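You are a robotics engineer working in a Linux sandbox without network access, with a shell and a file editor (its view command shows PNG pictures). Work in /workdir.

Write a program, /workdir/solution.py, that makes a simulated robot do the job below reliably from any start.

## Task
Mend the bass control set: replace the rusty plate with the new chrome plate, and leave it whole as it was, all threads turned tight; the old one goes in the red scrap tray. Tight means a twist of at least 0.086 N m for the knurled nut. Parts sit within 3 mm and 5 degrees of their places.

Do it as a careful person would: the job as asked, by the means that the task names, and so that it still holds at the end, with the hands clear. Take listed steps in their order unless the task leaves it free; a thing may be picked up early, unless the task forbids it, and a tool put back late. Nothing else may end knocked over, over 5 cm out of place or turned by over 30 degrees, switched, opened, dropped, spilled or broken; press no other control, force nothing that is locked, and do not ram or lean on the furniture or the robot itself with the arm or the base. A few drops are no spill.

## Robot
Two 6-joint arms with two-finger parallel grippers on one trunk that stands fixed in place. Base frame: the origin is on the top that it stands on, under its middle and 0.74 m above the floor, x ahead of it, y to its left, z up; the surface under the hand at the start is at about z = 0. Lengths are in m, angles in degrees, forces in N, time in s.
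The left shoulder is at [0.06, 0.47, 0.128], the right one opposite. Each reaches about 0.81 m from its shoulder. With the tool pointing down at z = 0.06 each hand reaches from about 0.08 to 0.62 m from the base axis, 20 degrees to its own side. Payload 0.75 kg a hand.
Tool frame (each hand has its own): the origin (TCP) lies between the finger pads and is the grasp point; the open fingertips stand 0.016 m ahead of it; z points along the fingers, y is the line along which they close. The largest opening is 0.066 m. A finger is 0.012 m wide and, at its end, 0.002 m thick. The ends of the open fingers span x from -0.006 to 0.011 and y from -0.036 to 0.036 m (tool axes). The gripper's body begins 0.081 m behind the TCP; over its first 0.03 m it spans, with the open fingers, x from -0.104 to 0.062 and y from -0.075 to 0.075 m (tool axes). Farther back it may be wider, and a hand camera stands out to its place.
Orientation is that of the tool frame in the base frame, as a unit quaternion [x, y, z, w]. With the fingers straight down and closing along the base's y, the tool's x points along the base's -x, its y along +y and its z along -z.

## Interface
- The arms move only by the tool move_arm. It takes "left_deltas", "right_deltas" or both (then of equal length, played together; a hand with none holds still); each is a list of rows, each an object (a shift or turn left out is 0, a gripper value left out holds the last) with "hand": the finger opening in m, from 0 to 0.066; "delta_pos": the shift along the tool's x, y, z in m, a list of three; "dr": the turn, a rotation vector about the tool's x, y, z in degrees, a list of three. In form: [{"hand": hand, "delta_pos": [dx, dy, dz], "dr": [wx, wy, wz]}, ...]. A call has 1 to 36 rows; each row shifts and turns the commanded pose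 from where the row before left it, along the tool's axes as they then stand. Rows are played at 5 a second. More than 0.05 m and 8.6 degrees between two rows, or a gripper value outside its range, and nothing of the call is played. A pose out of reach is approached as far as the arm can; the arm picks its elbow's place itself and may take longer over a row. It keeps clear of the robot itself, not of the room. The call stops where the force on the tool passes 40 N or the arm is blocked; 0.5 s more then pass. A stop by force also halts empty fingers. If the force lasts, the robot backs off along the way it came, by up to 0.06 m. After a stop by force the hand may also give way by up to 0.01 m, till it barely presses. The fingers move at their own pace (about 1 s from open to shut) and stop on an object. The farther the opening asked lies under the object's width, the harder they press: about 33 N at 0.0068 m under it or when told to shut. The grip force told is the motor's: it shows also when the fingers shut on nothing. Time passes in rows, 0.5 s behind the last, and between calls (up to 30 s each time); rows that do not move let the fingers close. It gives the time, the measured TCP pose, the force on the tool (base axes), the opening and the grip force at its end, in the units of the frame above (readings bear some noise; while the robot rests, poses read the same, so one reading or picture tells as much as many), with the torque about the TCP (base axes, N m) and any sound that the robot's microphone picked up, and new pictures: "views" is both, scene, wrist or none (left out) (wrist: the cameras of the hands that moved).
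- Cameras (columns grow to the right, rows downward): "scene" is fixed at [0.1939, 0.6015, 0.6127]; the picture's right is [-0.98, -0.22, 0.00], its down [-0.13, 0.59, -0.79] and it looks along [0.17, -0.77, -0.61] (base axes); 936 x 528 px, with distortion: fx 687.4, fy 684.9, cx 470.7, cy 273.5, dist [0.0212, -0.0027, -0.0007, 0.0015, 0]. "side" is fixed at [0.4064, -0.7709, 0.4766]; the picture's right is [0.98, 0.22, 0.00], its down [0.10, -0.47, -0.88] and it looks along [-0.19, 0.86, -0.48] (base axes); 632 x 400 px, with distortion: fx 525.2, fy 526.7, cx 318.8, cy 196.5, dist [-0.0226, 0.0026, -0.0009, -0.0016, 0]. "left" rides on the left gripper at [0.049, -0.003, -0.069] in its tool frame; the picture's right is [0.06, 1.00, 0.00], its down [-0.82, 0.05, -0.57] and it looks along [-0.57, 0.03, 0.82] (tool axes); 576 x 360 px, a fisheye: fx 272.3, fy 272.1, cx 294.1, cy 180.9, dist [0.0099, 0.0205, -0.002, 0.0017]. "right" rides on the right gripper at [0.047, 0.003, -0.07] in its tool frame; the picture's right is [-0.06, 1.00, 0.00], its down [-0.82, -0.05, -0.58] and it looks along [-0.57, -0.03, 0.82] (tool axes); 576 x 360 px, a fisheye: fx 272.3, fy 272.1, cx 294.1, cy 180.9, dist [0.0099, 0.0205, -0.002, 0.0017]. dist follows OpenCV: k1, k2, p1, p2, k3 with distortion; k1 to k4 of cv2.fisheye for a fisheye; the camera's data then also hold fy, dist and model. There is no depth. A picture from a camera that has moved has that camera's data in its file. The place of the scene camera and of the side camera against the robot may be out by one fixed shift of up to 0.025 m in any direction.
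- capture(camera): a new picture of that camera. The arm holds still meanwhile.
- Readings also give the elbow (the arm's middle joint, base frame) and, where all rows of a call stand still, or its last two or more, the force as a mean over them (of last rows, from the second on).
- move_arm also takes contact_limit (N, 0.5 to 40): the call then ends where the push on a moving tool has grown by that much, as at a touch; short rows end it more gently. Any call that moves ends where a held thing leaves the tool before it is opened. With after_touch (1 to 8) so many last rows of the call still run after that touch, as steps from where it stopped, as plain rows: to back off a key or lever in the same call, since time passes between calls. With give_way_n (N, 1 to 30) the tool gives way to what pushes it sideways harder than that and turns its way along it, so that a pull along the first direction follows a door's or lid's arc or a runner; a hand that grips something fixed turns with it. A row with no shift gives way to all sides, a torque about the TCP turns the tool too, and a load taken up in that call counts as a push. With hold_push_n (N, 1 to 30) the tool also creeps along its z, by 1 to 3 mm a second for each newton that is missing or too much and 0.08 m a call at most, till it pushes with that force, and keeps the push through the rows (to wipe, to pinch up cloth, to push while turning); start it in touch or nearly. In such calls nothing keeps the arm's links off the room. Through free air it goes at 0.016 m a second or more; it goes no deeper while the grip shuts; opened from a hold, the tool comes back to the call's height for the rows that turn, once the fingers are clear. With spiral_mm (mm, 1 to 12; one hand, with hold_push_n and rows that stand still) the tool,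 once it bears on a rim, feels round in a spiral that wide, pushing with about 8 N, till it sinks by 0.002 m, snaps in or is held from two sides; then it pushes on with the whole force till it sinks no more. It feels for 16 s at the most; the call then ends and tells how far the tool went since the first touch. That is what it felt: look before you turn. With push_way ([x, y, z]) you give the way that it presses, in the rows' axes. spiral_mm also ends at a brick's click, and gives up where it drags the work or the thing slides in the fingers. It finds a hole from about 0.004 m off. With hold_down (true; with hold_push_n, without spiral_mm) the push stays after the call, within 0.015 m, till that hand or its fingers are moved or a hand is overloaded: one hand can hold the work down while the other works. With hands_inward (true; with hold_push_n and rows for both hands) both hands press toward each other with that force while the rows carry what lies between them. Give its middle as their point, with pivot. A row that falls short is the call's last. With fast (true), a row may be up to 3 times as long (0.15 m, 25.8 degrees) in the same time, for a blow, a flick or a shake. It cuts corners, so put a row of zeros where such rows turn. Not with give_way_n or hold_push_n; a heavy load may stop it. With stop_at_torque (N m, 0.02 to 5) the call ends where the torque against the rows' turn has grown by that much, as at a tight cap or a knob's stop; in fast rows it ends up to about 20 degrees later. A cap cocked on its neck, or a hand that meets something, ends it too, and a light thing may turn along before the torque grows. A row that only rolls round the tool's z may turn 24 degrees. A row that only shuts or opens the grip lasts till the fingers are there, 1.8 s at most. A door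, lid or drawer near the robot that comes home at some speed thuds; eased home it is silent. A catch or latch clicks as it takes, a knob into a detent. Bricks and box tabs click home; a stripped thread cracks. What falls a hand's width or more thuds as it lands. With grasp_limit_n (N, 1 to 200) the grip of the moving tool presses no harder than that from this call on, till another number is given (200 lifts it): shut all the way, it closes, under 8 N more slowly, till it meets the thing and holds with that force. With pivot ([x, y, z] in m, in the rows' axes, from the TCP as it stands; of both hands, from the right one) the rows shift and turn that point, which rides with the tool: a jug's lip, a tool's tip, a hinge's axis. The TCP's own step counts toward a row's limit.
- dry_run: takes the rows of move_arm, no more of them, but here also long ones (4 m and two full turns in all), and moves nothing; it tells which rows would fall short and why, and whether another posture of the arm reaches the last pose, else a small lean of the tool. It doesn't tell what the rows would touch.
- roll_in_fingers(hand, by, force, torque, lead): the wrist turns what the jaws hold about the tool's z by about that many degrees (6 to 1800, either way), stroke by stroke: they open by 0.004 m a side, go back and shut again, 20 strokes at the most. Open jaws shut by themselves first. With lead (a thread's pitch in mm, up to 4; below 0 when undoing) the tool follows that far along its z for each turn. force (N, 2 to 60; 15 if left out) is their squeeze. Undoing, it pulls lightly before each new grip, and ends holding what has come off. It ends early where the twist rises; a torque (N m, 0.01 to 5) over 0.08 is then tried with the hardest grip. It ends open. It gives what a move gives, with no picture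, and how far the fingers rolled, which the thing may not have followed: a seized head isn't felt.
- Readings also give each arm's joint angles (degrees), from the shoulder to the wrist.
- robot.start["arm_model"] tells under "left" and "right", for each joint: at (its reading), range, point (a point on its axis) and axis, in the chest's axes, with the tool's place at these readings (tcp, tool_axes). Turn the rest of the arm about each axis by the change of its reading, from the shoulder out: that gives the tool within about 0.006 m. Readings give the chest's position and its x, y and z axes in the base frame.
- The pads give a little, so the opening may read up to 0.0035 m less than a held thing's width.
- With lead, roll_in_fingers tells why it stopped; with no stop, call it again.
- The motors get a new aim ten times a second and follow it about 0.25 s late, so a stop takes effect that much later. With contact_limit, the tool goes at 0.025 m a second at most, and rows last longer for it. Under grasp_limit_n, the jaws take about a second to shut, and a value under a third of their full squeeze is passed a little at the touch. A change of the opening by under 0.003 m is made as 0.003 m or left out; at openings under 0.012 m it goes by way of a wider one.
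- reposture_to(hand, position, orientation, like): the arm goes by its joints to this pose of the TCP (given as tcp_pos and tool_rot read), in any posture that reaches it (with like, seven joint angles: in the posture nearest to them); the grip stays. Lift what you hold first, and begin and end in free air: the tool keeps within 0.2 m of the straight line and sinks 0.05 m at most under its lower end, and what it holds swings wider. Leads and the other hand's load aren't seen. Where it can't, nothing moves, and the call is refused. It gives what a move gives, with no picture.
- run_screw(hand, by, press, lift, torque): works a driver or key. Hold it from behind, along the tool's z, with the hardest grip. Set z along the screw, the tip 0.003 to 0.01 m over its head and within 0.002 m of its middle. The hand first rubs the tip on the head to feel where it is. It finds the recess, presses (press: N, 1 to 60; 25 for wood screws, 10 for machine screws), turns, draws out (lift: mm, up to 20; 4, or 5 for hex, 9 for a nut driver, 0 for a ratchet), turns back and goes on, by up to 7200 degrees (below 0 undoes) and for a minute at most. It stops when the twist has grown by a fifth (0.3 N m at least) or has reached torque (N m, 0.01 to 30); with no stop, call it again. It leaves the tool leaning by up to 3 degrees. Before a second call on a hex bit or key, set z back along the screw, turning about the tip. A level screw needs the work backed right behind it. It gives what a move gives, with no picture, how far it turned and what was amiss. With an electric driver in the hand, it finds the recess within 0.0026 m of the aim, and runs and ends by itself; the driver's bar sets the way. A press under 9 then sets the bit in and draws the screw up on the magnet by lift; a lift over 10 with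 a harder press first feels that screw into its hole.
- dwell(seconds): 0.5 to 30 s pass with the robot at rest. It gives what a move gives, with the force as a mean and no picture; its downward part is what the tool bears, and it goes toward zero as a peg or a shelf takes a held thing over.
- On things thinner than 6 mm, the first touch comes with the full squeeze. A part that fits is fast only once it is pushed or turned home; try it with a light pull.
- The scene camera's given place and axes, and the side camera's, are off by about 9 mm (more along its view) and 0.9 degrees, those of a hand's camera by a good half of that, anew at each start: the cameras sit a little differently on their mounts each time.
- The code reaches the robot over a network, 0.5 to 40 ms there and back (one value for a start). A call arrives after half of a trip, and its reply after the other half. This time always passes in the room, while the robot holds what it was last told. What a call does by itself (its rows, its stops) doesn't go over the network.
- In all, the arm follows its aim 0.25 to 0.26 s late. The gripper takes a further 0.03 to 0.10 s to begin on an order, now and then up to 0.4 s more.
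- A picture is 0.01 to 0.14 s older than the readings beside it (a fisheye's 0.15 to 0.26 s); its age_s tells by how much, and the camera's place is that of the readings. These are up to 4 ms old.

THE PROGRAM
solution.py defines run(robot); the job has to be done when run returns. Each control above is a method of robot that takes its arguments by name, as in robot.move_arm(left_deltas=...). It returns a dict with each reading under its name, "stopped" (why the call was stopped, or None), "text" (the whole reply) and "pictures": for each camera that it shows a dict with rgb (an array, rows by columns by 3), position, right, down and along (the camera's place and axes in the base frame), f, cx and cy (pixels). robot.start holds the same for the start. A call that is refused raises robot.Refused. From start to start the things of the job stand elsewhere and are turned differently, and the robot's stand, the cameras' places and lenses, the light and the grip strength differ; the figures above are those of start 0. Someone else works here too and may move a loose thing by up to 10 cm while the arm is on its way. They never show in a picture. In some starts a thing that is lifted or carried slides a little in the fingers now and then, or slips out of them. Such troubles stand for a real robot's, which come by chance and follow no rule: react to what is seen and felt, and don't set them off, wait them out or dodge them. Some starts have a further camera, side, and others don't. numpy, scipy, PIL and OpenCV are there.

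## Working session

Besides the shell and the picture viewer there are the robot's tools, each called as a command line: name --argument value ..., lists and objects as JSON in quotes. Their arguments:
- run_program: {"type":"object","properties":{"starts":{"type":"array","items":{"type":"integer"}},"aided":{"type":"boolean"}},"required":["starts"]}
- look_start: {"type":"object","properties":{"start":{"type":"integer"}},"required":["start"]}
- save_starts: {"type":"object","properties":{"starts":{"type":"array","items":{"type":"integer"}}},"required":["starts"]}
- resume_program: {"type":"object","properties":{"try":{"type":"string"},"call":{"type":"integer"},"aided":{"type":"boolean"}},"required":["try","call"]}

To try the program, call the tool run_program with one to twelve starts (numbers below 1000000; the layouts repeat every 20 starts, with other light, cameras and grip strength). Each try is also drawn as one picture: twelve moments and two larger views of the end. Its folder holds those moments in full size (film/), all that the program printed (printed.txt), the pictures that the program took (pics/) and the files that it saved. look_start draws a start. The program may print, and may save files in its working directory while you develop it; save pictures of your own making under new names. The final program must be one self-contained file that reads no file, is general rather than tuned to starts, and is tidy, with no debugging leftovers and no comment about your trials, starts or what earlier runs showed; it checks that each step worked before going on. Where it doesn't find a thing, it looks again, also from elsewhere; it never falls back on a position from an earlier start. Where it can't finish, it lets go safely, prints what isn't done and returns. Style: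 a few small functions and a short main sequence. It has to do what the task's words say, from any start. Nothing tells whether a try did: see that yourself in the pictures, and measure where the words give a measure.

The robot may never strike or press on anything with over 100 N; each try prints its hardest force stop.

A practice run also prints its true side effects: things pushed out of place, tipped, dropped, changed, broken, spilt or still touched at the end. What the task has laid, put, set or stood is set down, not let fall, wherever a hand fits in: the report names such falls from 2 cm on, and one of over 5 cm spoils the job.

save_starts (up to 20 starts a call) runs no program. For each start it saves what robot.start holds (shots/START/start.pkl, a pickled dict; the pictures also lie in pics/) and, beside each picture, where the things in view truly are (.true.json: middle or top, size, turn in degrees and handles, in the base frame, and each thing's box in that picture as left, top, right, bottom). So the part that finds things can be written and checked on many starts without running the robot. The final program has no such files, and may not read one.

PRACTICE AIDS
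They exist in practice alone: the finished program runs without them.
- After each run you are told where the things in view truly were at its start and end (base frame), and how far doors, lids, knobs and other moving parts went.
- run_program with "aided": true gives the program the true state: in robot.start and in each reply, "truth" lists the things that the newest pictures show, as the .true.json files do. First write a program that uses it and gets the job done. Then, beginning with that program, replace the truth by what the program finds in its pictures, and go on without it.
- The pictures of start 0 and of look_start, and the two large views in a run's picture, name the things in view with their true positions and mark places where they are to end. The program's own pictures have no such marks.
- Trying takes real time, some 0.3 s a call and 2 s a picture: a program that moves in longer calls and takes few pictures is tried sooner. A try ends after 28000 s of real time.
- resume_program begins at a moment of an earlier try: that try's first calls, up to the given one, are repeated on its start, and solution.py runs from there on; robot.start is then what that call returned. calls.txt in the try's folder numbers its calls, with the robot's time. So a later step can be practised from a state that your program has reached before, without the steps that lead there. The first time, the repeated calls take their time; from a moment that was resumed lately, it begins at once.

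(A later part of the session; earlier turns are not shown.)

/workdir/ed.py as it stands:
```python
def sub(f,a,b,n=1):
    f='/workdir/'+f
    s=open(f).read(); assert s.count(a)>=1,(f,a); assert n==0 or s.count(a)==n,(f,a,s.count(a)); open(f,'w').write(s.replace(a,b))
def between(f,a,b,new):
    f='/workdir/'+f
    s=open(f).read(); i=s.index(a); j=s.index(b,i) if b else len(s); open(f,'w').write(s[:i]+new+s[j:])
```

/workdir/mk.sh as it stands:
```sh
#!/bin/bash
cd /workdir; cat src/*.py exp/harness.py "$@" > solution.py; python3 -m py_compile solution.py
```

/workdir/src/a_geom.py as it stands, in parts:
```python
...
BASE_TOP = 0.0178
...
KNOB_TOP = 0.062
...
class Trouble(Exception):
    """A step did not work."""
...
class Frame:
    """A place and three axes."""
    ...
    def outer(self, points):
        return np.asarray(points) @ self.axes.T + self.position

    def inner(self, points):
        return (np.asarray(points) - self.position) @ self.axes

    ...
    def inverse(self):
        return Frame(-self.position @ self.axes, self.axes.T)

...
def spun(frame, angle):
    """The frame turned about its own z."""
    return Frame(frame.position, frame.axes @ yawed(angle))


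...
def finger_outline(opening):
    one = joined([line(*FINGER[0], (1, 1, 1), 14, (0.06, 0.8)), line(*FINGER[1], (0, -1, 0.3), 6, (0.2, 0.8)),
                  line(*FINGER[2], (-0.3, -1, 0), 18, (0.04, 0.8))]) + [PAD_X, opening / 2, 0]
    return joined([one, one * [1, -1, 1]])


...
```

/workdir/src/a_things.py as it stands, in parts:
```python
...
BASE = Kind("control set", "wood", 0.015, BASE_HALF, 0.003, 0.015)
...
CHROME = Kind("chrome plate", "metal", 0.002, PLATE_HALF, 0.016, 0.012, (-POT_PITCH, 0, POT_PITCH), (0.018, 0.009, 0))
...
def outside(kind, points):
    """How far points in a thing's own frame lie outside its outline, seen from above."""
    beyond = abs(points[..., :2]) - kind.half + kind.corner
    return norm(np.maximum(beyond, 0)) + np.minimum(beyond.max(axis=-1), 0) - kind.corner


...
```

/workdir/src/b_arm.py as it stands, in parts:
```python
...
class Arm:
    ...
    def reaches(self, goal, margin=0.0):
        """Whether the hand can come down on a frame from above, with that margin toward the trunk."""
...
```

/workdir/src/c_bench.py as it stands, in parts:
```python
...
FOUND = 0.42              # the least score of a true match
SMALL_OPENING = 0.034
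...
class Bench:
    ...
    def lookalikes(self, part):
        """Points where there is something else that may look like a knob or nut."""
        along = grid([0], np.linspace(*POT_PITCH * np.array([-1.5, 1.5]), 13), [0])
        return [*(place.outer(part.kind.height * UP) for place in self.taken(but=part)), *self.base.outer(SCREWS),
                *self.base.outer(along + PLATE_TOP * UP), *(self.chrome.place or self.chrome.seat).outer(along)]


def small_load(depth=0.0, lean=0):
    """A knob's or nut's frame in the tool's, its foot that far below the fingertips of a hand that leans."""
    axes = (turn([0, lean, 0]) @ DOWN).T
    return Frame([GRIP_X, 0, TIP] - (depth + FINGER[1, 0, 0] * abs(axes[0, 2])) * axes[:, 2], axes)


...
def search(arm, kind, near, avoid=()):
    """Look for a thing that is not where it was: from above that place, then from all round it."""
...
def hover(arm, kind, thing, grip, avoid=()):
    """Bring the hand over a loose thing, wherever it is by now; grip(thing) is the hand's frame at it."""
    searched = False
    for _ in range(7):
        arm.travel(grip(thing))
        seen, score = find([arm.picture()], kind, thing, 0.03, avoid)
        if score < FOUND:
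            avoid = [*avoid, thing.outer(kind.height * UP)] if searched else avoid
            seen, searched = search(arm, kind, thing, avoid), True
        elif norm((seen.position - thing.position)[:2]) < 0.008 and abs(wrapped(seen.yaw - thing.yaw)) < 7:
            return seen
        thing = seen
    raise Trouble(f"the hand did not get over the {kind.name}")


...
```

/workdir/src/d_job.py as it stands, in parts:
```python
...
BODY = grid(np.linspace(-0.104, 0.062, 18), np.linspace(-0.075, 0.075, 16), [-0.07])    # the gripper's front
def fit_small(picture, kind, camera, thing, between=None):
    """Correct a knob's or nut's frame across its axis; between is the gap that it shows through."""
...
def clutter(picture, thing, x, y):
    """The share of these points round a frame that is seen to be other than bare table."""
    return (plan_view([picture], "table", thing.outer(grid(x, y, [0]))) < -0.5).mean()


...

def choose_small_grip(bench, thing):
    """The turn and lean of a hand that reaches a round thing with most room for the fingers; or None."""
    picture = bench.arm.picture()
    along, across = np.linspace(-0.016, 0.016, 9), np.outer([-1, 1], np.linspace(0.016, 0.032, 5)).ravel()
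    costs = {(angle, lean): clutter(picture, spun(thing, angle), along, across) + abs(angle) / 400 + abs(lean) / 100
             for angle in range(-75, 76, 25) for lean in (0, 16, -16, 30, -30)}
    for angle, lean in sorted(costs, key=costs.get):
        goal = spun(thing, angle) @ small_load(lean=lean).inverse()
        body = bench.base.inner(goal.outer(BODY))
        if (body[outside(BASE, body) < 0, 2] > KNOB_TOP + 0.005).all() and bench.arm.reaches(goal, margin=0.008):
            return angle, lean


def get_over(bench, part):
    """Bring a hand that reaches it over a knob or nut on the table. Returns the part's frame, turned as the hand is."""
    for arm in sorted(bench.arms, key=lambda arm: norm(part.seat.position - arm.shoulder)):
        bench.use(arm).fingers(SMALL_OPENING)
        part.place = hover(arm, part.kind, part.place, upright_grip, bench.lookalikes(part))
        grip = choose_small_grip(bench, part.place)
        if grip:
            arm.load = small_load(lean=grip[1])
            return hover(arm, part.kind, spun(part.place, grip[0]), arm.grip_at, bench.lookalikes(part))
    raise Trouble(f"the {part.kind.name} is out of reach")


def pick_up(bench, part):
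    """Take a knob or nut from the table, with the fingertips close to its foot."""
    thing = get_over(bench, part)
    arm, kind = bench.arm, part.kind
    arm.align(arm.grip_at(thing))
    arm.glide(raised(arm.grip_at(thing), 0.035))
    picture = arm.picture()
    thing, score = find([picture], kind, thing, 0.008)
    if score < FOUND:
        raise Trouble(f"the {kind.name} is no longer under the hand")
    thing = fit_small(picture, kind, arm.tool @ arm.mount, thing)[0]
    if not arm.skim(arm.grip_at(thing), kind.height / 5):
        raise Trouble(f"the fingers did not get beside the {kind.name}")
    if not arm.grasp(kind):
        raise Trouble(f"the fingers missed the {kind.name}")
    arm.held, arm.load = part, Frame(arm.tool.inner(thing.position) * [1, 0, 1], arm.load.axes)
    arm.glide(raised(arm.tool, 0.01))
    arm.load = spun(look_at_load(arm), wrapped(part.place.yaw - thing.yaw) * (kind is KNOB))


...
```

```bash
cd /workdir && awk '$1>=95 && $1<=365' runs/046_start5/trace.txt | grep -v "fit_base\|correct" | cut -c1-170 | head -70; ls runs/046_start5 runs/046_start5/film
```

```text
 100     glide True miss [-1.  -2.  -0.1 -1.6  0.9 -0. ] r tip [269.8 -98.1  58.5] F [-1.  0. -5.] w 18.7
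 104     DROP 101 knob 61 ([-4, 58, 53], 0)
 105     !! pull_knob Trouble('the knob slipped out of the fingers')
 105 >> back_off
 120   glide True miss [-0.2 -0.5 -0.4 -0.9  0.7  0. ] r tip [270.4 -97.9  83.2] F [-0. -0. -5.] w 10.1
 120 >> carry knob-96.1
 120   >> pull_knob knob-96.1
 121     >> approach
 139     glide True miss [ 1.   0.2 -0.1  0.3 -0.2  0.2] r tip [269.6 -95.8  45.9] F [0. 2. 4.] w 34.0
 144     grasp False r tip [268.9 -95.4  44.1] F [1. 4. 0.] w 5.8
 144     !! pull_knob Trouble('the knob is not between the fingers')
 144 >> back_off
 159   glide True miss [-0.9 -1.6  0.4 -0.9  0.6 -0.1] r tip [268.  -98.6  64.6] F [ 0.  2. -6.] w 15.8
 160 >> carry knob-96.1
 160   >> pick_up knob-96.1
 161     >> hover
 165       find knob r30 [ 262.9 -101.7    0. ] [ 0.   0.  -0.8] d [-8.  -4.8] s -0.34
 165       >> search
 180         find knob r140 [254.9  31.9   0. ] [ 0.   0.  -0.8] d [-16.  128.8] s -0.15
 195         find knob r300 [  86.1 -149.7    0. ] [ 0.   0.  -0.8] d [-184.8  -52.8] s 0.79
 196       [move_arm] right hand out of reach, approached as far as the arm can: row 4 (row 4: the arm would meet the robot's body; short by 0.018 m and 0.0 degrees)
 197       [move_arm] right hand out of reach, approached as far as the arm can: row 2 (row 2: the arm would meet the robot's body; short by 0.004 m and 0.0 degrees)
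 199       find knob r30 [  88.5 -147.3    0. ] [ 0.   0.  -0.8] d [2.4 2.4] s 0.40
 199       >> search
 214         find knob r140 [  24.5 -104.9    0. ] [ 0.   0.  -0.8] d [-61.6  44.8] s 0.09
 229         find knob r300 [  25.3 -372.9    0. ] [ 0.   0.  -0.8] d [ -60.8 -223.2] s 0.14
 244         find knob r300 [ 6.1 17.5  0. ] [ 0.   0.  -0.8] d [-80.  167.2] s 0.31
 259         find knob r450 [  78.9 -137.7    0. ] [ 0.   0.  -0.8] d [-7.2 12. ] s 0.57
 260       [move_arm] right hand out of reach, approached as far as the arm can: row 7 (row 7: the arm would meet the robot's body; short by 0.027 m and 0.0 degrees)
 261       [move_arm] right hand out of reach, approached as far as the arm can: row 1 (row 1: the arm would meet the robot's body; short by 0.004 m and 0.0 degrees)
 263       find knob r30 [  59.7 -136.9    0. ] [ 0.   0.  -0.8] d [-19.2   0.8] s 0.09
 263       >> search
 278         find knob r140 [  25.3 -122.5    0. ] [ 0.   0.  -0.8] d [-53.6  15.2] s 0.09
 293         find knob r300 [ 109.3 -374.5    0. ] [ 0.   0.  -0.8] d [  30.4 -236.8] s 0.15
 308         find knob r300 [ 9.3 23.1  0. ] [ 0.   0.  -0.8] d [-69.6 160.8] s 0.36
 323         find knob r450 [ 194.1 -468.9    0. ] [ 0.   0.  -0.8] d [ 115.2 -331.2] s 0.44
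 327       find knob r30 [ 197.3 -460.9    0. ] [ 0.   0.  -0.8] d [3.2 8. ] s 0.56
 332       find knob r30 [ 197.3 -461.7    0. ] [ 0.   0.  -0.8] d [ 0.  -0.8] s 0.51
 335     [dry] right hand would fall short: row 2 (row 2: the arm would meet the robot's body; short by 0.027 m and 0.0 degrees; no clear posture reaches the last pose fr
 336     [dry] right hand would fall short: row 2 (row 2: the arm would meet the robot's body; short by 0.057 m and 0.0 degrees; no clear posture reaches the last pose fr
 337     [dry] right hand would fall short: row 2 (row 2: the arm would meet the robot's body; short by 0.055 m and 0.0 degrees; no clear posture reaches the last pose fr
 338     >> hover
 342       find knob r30 [ 196.5 -461.7    0. ] [ 0.   0.  -0.8] d [-0.8  0. ] s 0.49
 355     glide True miss [ 0.4  0.9 -0.1  0.1 -0.1  0. ] r tip [ 196.9 -460.8   36.2] F [0. 1. 3.] w 33.8
 357     find knob r8 [ 197.3 -460.9    0. ] [ 0.   0.  -0.8] d [0.8 0.8] s 0.53
 357     fit_outline [ 201.1 -458.3    0. ] [-0.   0.  -0.8] d [ 3.7  2.6  0.  -0.   0.  -0. ] q 0.14
 360     glide False miss [-0.4 -0.2 16.2 -0.  -0.1  0.2] r tip [ 200.6 -458.5   22.5] F [ 1. -1. 10.] w 33.8
 360     touch 21.2
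 360     !! pick_up Trouble('the fingers did not get beside the knob')
 360 >> back_off
runs/046_start5:
calls.txt
film
film.png
log.pkl
pics
printed.txt
solution.py
trace.txt

runs/046_start5/film:
00_0s.png
01_22s.png
02_45s.png
03_79s.png
04_134s.png
05_161s.png
06_188s.png
07_234s.png
08_290s.png
09_358s.png
10_441s.png
11_517s.png
```

```bash
cd /workdir && awk '$1>=715 && $1<=836' runs/046_start8/trace.txt | grep -v "fit_base\|correct" | cut -c1-190 | head -60; grep measure_base runs/046_start8/trace.txt
```

```text
 717     grasp False l tip [367.4  58.2  37.8] F [ 4. -7.  1.] w 9.0
 717     !! undo_nut Trouble('the nut is not between the fingers')
 717 >> back_off
 733   glide True miss [-1.1  1.7 -0.2  1.1  0.7  0.1] l tip [366.4  61.   57.5] F [ 0. -1. -5.] w 18.7
 734 >> carry nut58.6
 734   >> pick_up nut58.6
 735     >> hover
 739       find nut r30 [336.3  71.7   0. ] [ 0.   0.  82.1] d [-27.2  12. ] s -0.40
 739       >> search
 754         find nut r140 [324.3 119.7   0. ] [ 0.   0.  82.1] d [-39.2  60. ] s 0.51
 758       find nut r30 [325.9 118.1   0. ] [ 0.   0.  82.1] d [ 1.6 -1.6] s 0.82
 761     >> hover
 765       find nut r30 [325.9 118.1   0. ] [  0.    0.  157.1] d [0. 0.] s 0.78
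 779     glide True miss [-0.1  0.1 -0.2 -0.2 -0.  -0.1] l tip [325.8 118.1  34.8] F [ 1. -1.  4.] w 33.9
 781     find nut r8 [325.9 118.1   0. ] [  0.    0.  157.1] d [0. 0.] s 0.45
 781     fit_outline [326.5 118.4  -0. ] [ -0.    0.  157.1] d [ 0.6  0.3 -0.  -0.  -0.  -0. ] q 0.48
 786     glide False miss [-0.  -0.1 14.5 -0.2  0.1 -0.1] l tip [326.4 118.1  19.5] F [-1. -1. 10.] w 33.9
 786     touch 19.5
 786     !! pick_up Trouble('the fingers did not get beside the nut')
 786 >> back_off
 801   glide True miss [-0.8  2.9 -0.5  1.1  0.3  0.2] l tip [326.7 119.9  39.3] F [ 0. -0. -6.] w 45.6
 802 >> carry nut58.6
 802   >> pick_up nut58.6
 803     >> hover
 807       find nut r30 [325.9 118.1   0. ] [ 0.   0.  82.1] d [0. 0.] s 0.91
 810     >> hover
 814       find nut r30 [325.9 118.1   0. ] [  0.    0.  157.1] d [0. 0.] s 0.78
 828     glide True miss [-0.5  0.  -0.3  0.   0.  -0.3] l tip [325.4 118.1  34.7] F [ 2. -1.  2.] w 33.9
 830     find nut r8 [325.9 118.1   0. ] [  0.    0.  157.1] d [0. 0.] s 0.49
 830     fit_outline [326.5 118.3  -0. ] [ -0.    0.  157.1] d [ 0.6  0.2 -0.  -0.  -0.  -0. ] q 0.52
 835     glide False miss [-0.7 -0.9 14.3 -0.  -0.1 -0.1] l tip [325.8 117.4  19.3] F [-0. -2. 13.] w 33.9
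 835     touch 19.3
 835     !! pick_up Trouble('the fingers did not get beside the nut')
 835 >> back_off
  62   measure_base [366.5  58.6   0. ] [0.  0.  0.6]
```

```bash
cd /workdir && python3 - <<'E'
import glob,re,numpy as np
Q={'knob':[],'nut':[]}
for f in sorted(glob.glob('runs/03[4-9]_start*/trace.txt')):
    L=open(f).read().split('\n')
    for i,l in enumerate(L):
        m=re.search(r'find (knob|nut) r8 .* s (\S+)',l)
        if m and 'fit_outline' in L[i+1]:
            Q[m.group(1)].append((float(L[i+1].split()[-1]),float(m.group(2)),f))
for k,v in Q.items():
    q=np.array([x[0] for x in v]); s=np.array([x[1] for x in v])
    print(k,len(v),np.percentile(q,[0,2,10,50,90]),np.percentile(s,[0,2,10,50,90])); print(sorted(v)[:4])
for kind in ('knob','nut','chrome plate','rusty plate','scrap tray','control set'):
    S=[]
    for f in sorted(glob.glob('runs/03[4-9]_start*/trace.txt')):
        S+=[(float(m.group(2)),int(m.group(1)),f[5:-10]) for m in re.finditer(r'find %s r(\d+) .* s (\S+)'%kind,open(f).read())]
    for r in sorted({x[1] for x in S}):
        s=np.array([x[0] for x in S if x[1]==r]); print(kind,r,len(s),np.percentile(s,[0,2,10,50,90]).round(2))
E
```

```text
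knob 116 [0.39  0.643 0.955 1.    1.   ] [0.66  0.716 0.805 0.87  0.915]
[(0.39, 0.92, 'runs/036_start32/trace.txt'), (0.47, 0.98, 'runs/039_start44/trace.txt'), (0.61, 0.94, 'runs/039_start44/trace.txt'), (0.72, 0.98, 'runs/039_start44/trace.txt')]
nut 125 [0.46   0.4896 0.548  0.65   0.75  ] [0.7    0.7448 0.794  0.85   0.89  ]
[(0.46, 0.83, 'runs/035_start22/trace.txt'), (0.48, 0.74, 'runs/036_start22/trace.txt'), (0.48, 0.75, 'runs/039_start48/trace.txt'), (0.5, 0.81, 'runs/034_start6/trace.txt')]
knob 8 118 [-0.5   0.68  0.79  0.87  0.91]
knob 30 396 [-0.5  -0.48  0.38  0.95  0.99]
knob 140 67 [0.48 0.49 0.5  0.55 0.61]
nut 8 125 [0.7  0.74 0.79 0.85 0.89]
nut 30 312 [0.59 0.69 0.75 0.83 0.88]
chrome plate 30 55 [0.51 0.62 0.73 0.9  0.93]
chrome plate 140 1 [-0.07 -0.07 -0.07 -0.07 -0.07]
chrome plate 300 1 [0.68 0.68 0.68 0.68 0.68]
chrome plate 400 92 [0.24 0.3  0.39 0.67 0.87]
rusty plate 24 12 [0.85 0.85 0.87 0.9  0.92]
rusty plate 30 26 [0.88 0.88 0.89 0.91 0.93]
scrap tray 30 52 [0.6  0.67 0.83 0.93 0.98]
scrap tray 120 12 [0.24 0.26 0.31 0.4  0.45]
scrap tray 400 92 [0.51 0.51 0.59 0.9  0.97]
control set 80 141 [0.66 0.69 0.73 0.76 0.83]
control set 400 92 [0.61 0.64 0.69 0.77 0.81]
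```

```bash
cd /workdir && grep -c "find knob r140" runs/03[4-9]_start*/trace.txt | grep -v ":0"; grep -h -B2 -A2 "find knob r140" runs/03[89]_start*/trace.txt | cut -c1-140 | head -40; grep "find chrome plate r400" runs/039*/trace.txt | awk '{print $NF}' | paste - - | tr '\n' ';'
```

```text
runs/035_start22/trace.txt:29
runs/035_start26/trace.txt:34
runs/036_start22/trace.txt:1
runs/036_start35/trace.txt:1
runs/036_start39/trace.txt:1
runs/038_start40/trace.txt:1
2234       find knob r30 [329.2   2.7   0. ] [ 0.   0.  -0.5] d [29.6 -0.8] s -0.46
2234       >> search
2249         find knob r140 [222.8  50.7   0. ] [ 0.   0.  -0.5] d [-76.8  47.2] s 0.89
2253       find knob r30 [223.6  52.3   0. ] [ 0.   0.  -0.5] d [0.8 1.6] s 0.99
2256     >> hover
0.53	0.43;0.73	0.67;0.82	0.38;0.69	0.82;0.67	0.71;0.82	0.25;0.60	0.94;0.92	0.68;0.89	0.67;0.69	0.46;0.37	0.39;0.73	0.60;
```

```bash
cd /workdir && cp -r src old/src_046 && python3 - <<'E'
from ed import *
sub('src/c_bench.py','''    searched = False
    for _ in range(7):''','''    known, searched = thing, False
    for _ in range(7):''')
sub('src/c_bench.py','search(arm, kind, thing, avoid), True','search(arm, kind, known, avoid), True')
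between('src/d_job.py','def choose_small_grip','def get_over','''def clears_set(base, goal):
    """Whether the open fingers and the gripper's body stay clear of the set with the hand at goal."""
    points = base.inner(goal.outer(np.r_[finger_outline(SMALL_OPENING)[0], BODY]))
    heights = np.where(outside(CHROME, points) < 0.005, KNOB_TOP + 0.005, BASE_TOP)
    return (points[:, 2] > heights)[outside(BASE, points) < 0.001].all()


def choose_small_grip(bench, thing):
    """The turn and lean of a hand that reaches a round thing with most room for the fingers; or None."""
    picture, square = bench.arm.picture(), Frame(thing.position, bench.base.axes)
    along, across = np.linspace(-0.016, 0.016, 9), np.outer([-1, 1], np.linspace(0.016, 0.032, 5)).ravel()
    costs = {(angle, lean): clutter(picture, spun(square, angle), along, across) + abs(angle) / 400 + abs(lean) / 100
             for angle in range(-90, 91, 30) for lean in (0, 16, -16, 30, -30)}
    for angle, lean in sorted(costs, key=costs.get):
        goal = spun(square, angle) @ small_load(lean=lean).inverse()
        if clears_set(bench.base, goal) and bench.arm.reaches(goal, margin=0.008):
            return spun(square, angle), small_load(lean=lean)


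''')
sub('src/d_job.py','''        if grip:
            arm.load = small_load(lean=grip[1])
            return hover(arm, part.kind, spun(part.place, grip[0]), arm.grip_at, bench.lookalikes(part))''','''        if grip:
            thing, arm.load = grip
            return hover(arm, part.kind, thing, arm.grip_at, bench.lookalikes(part))''')
sub('src/d_job.py','''"""The turn and lean of a hand that reaches a round thing with most room for the fingers; or None."""''','''"""A round thing's frame, turned as the hand with most room would be, and its frame in that hand; or None."""''')
sub('src/d_job.py','''    if score < FOUND:
        raise Trouble(f"the {kind.name} is no longer under the hand")
    thing = fit_small(picture, kind, arm.tool @ arm.mount, thing)[0]
''','''    thing, met = fit_small(picture, kind, arm.tool @ arm.mount, thing)
    if score < FOUND or met < 0.25:
        raise Trouble(f"the {kind.name} does not stand under the hand")
''')
E
./mk.sh && echo ok
```

```text
ok
```

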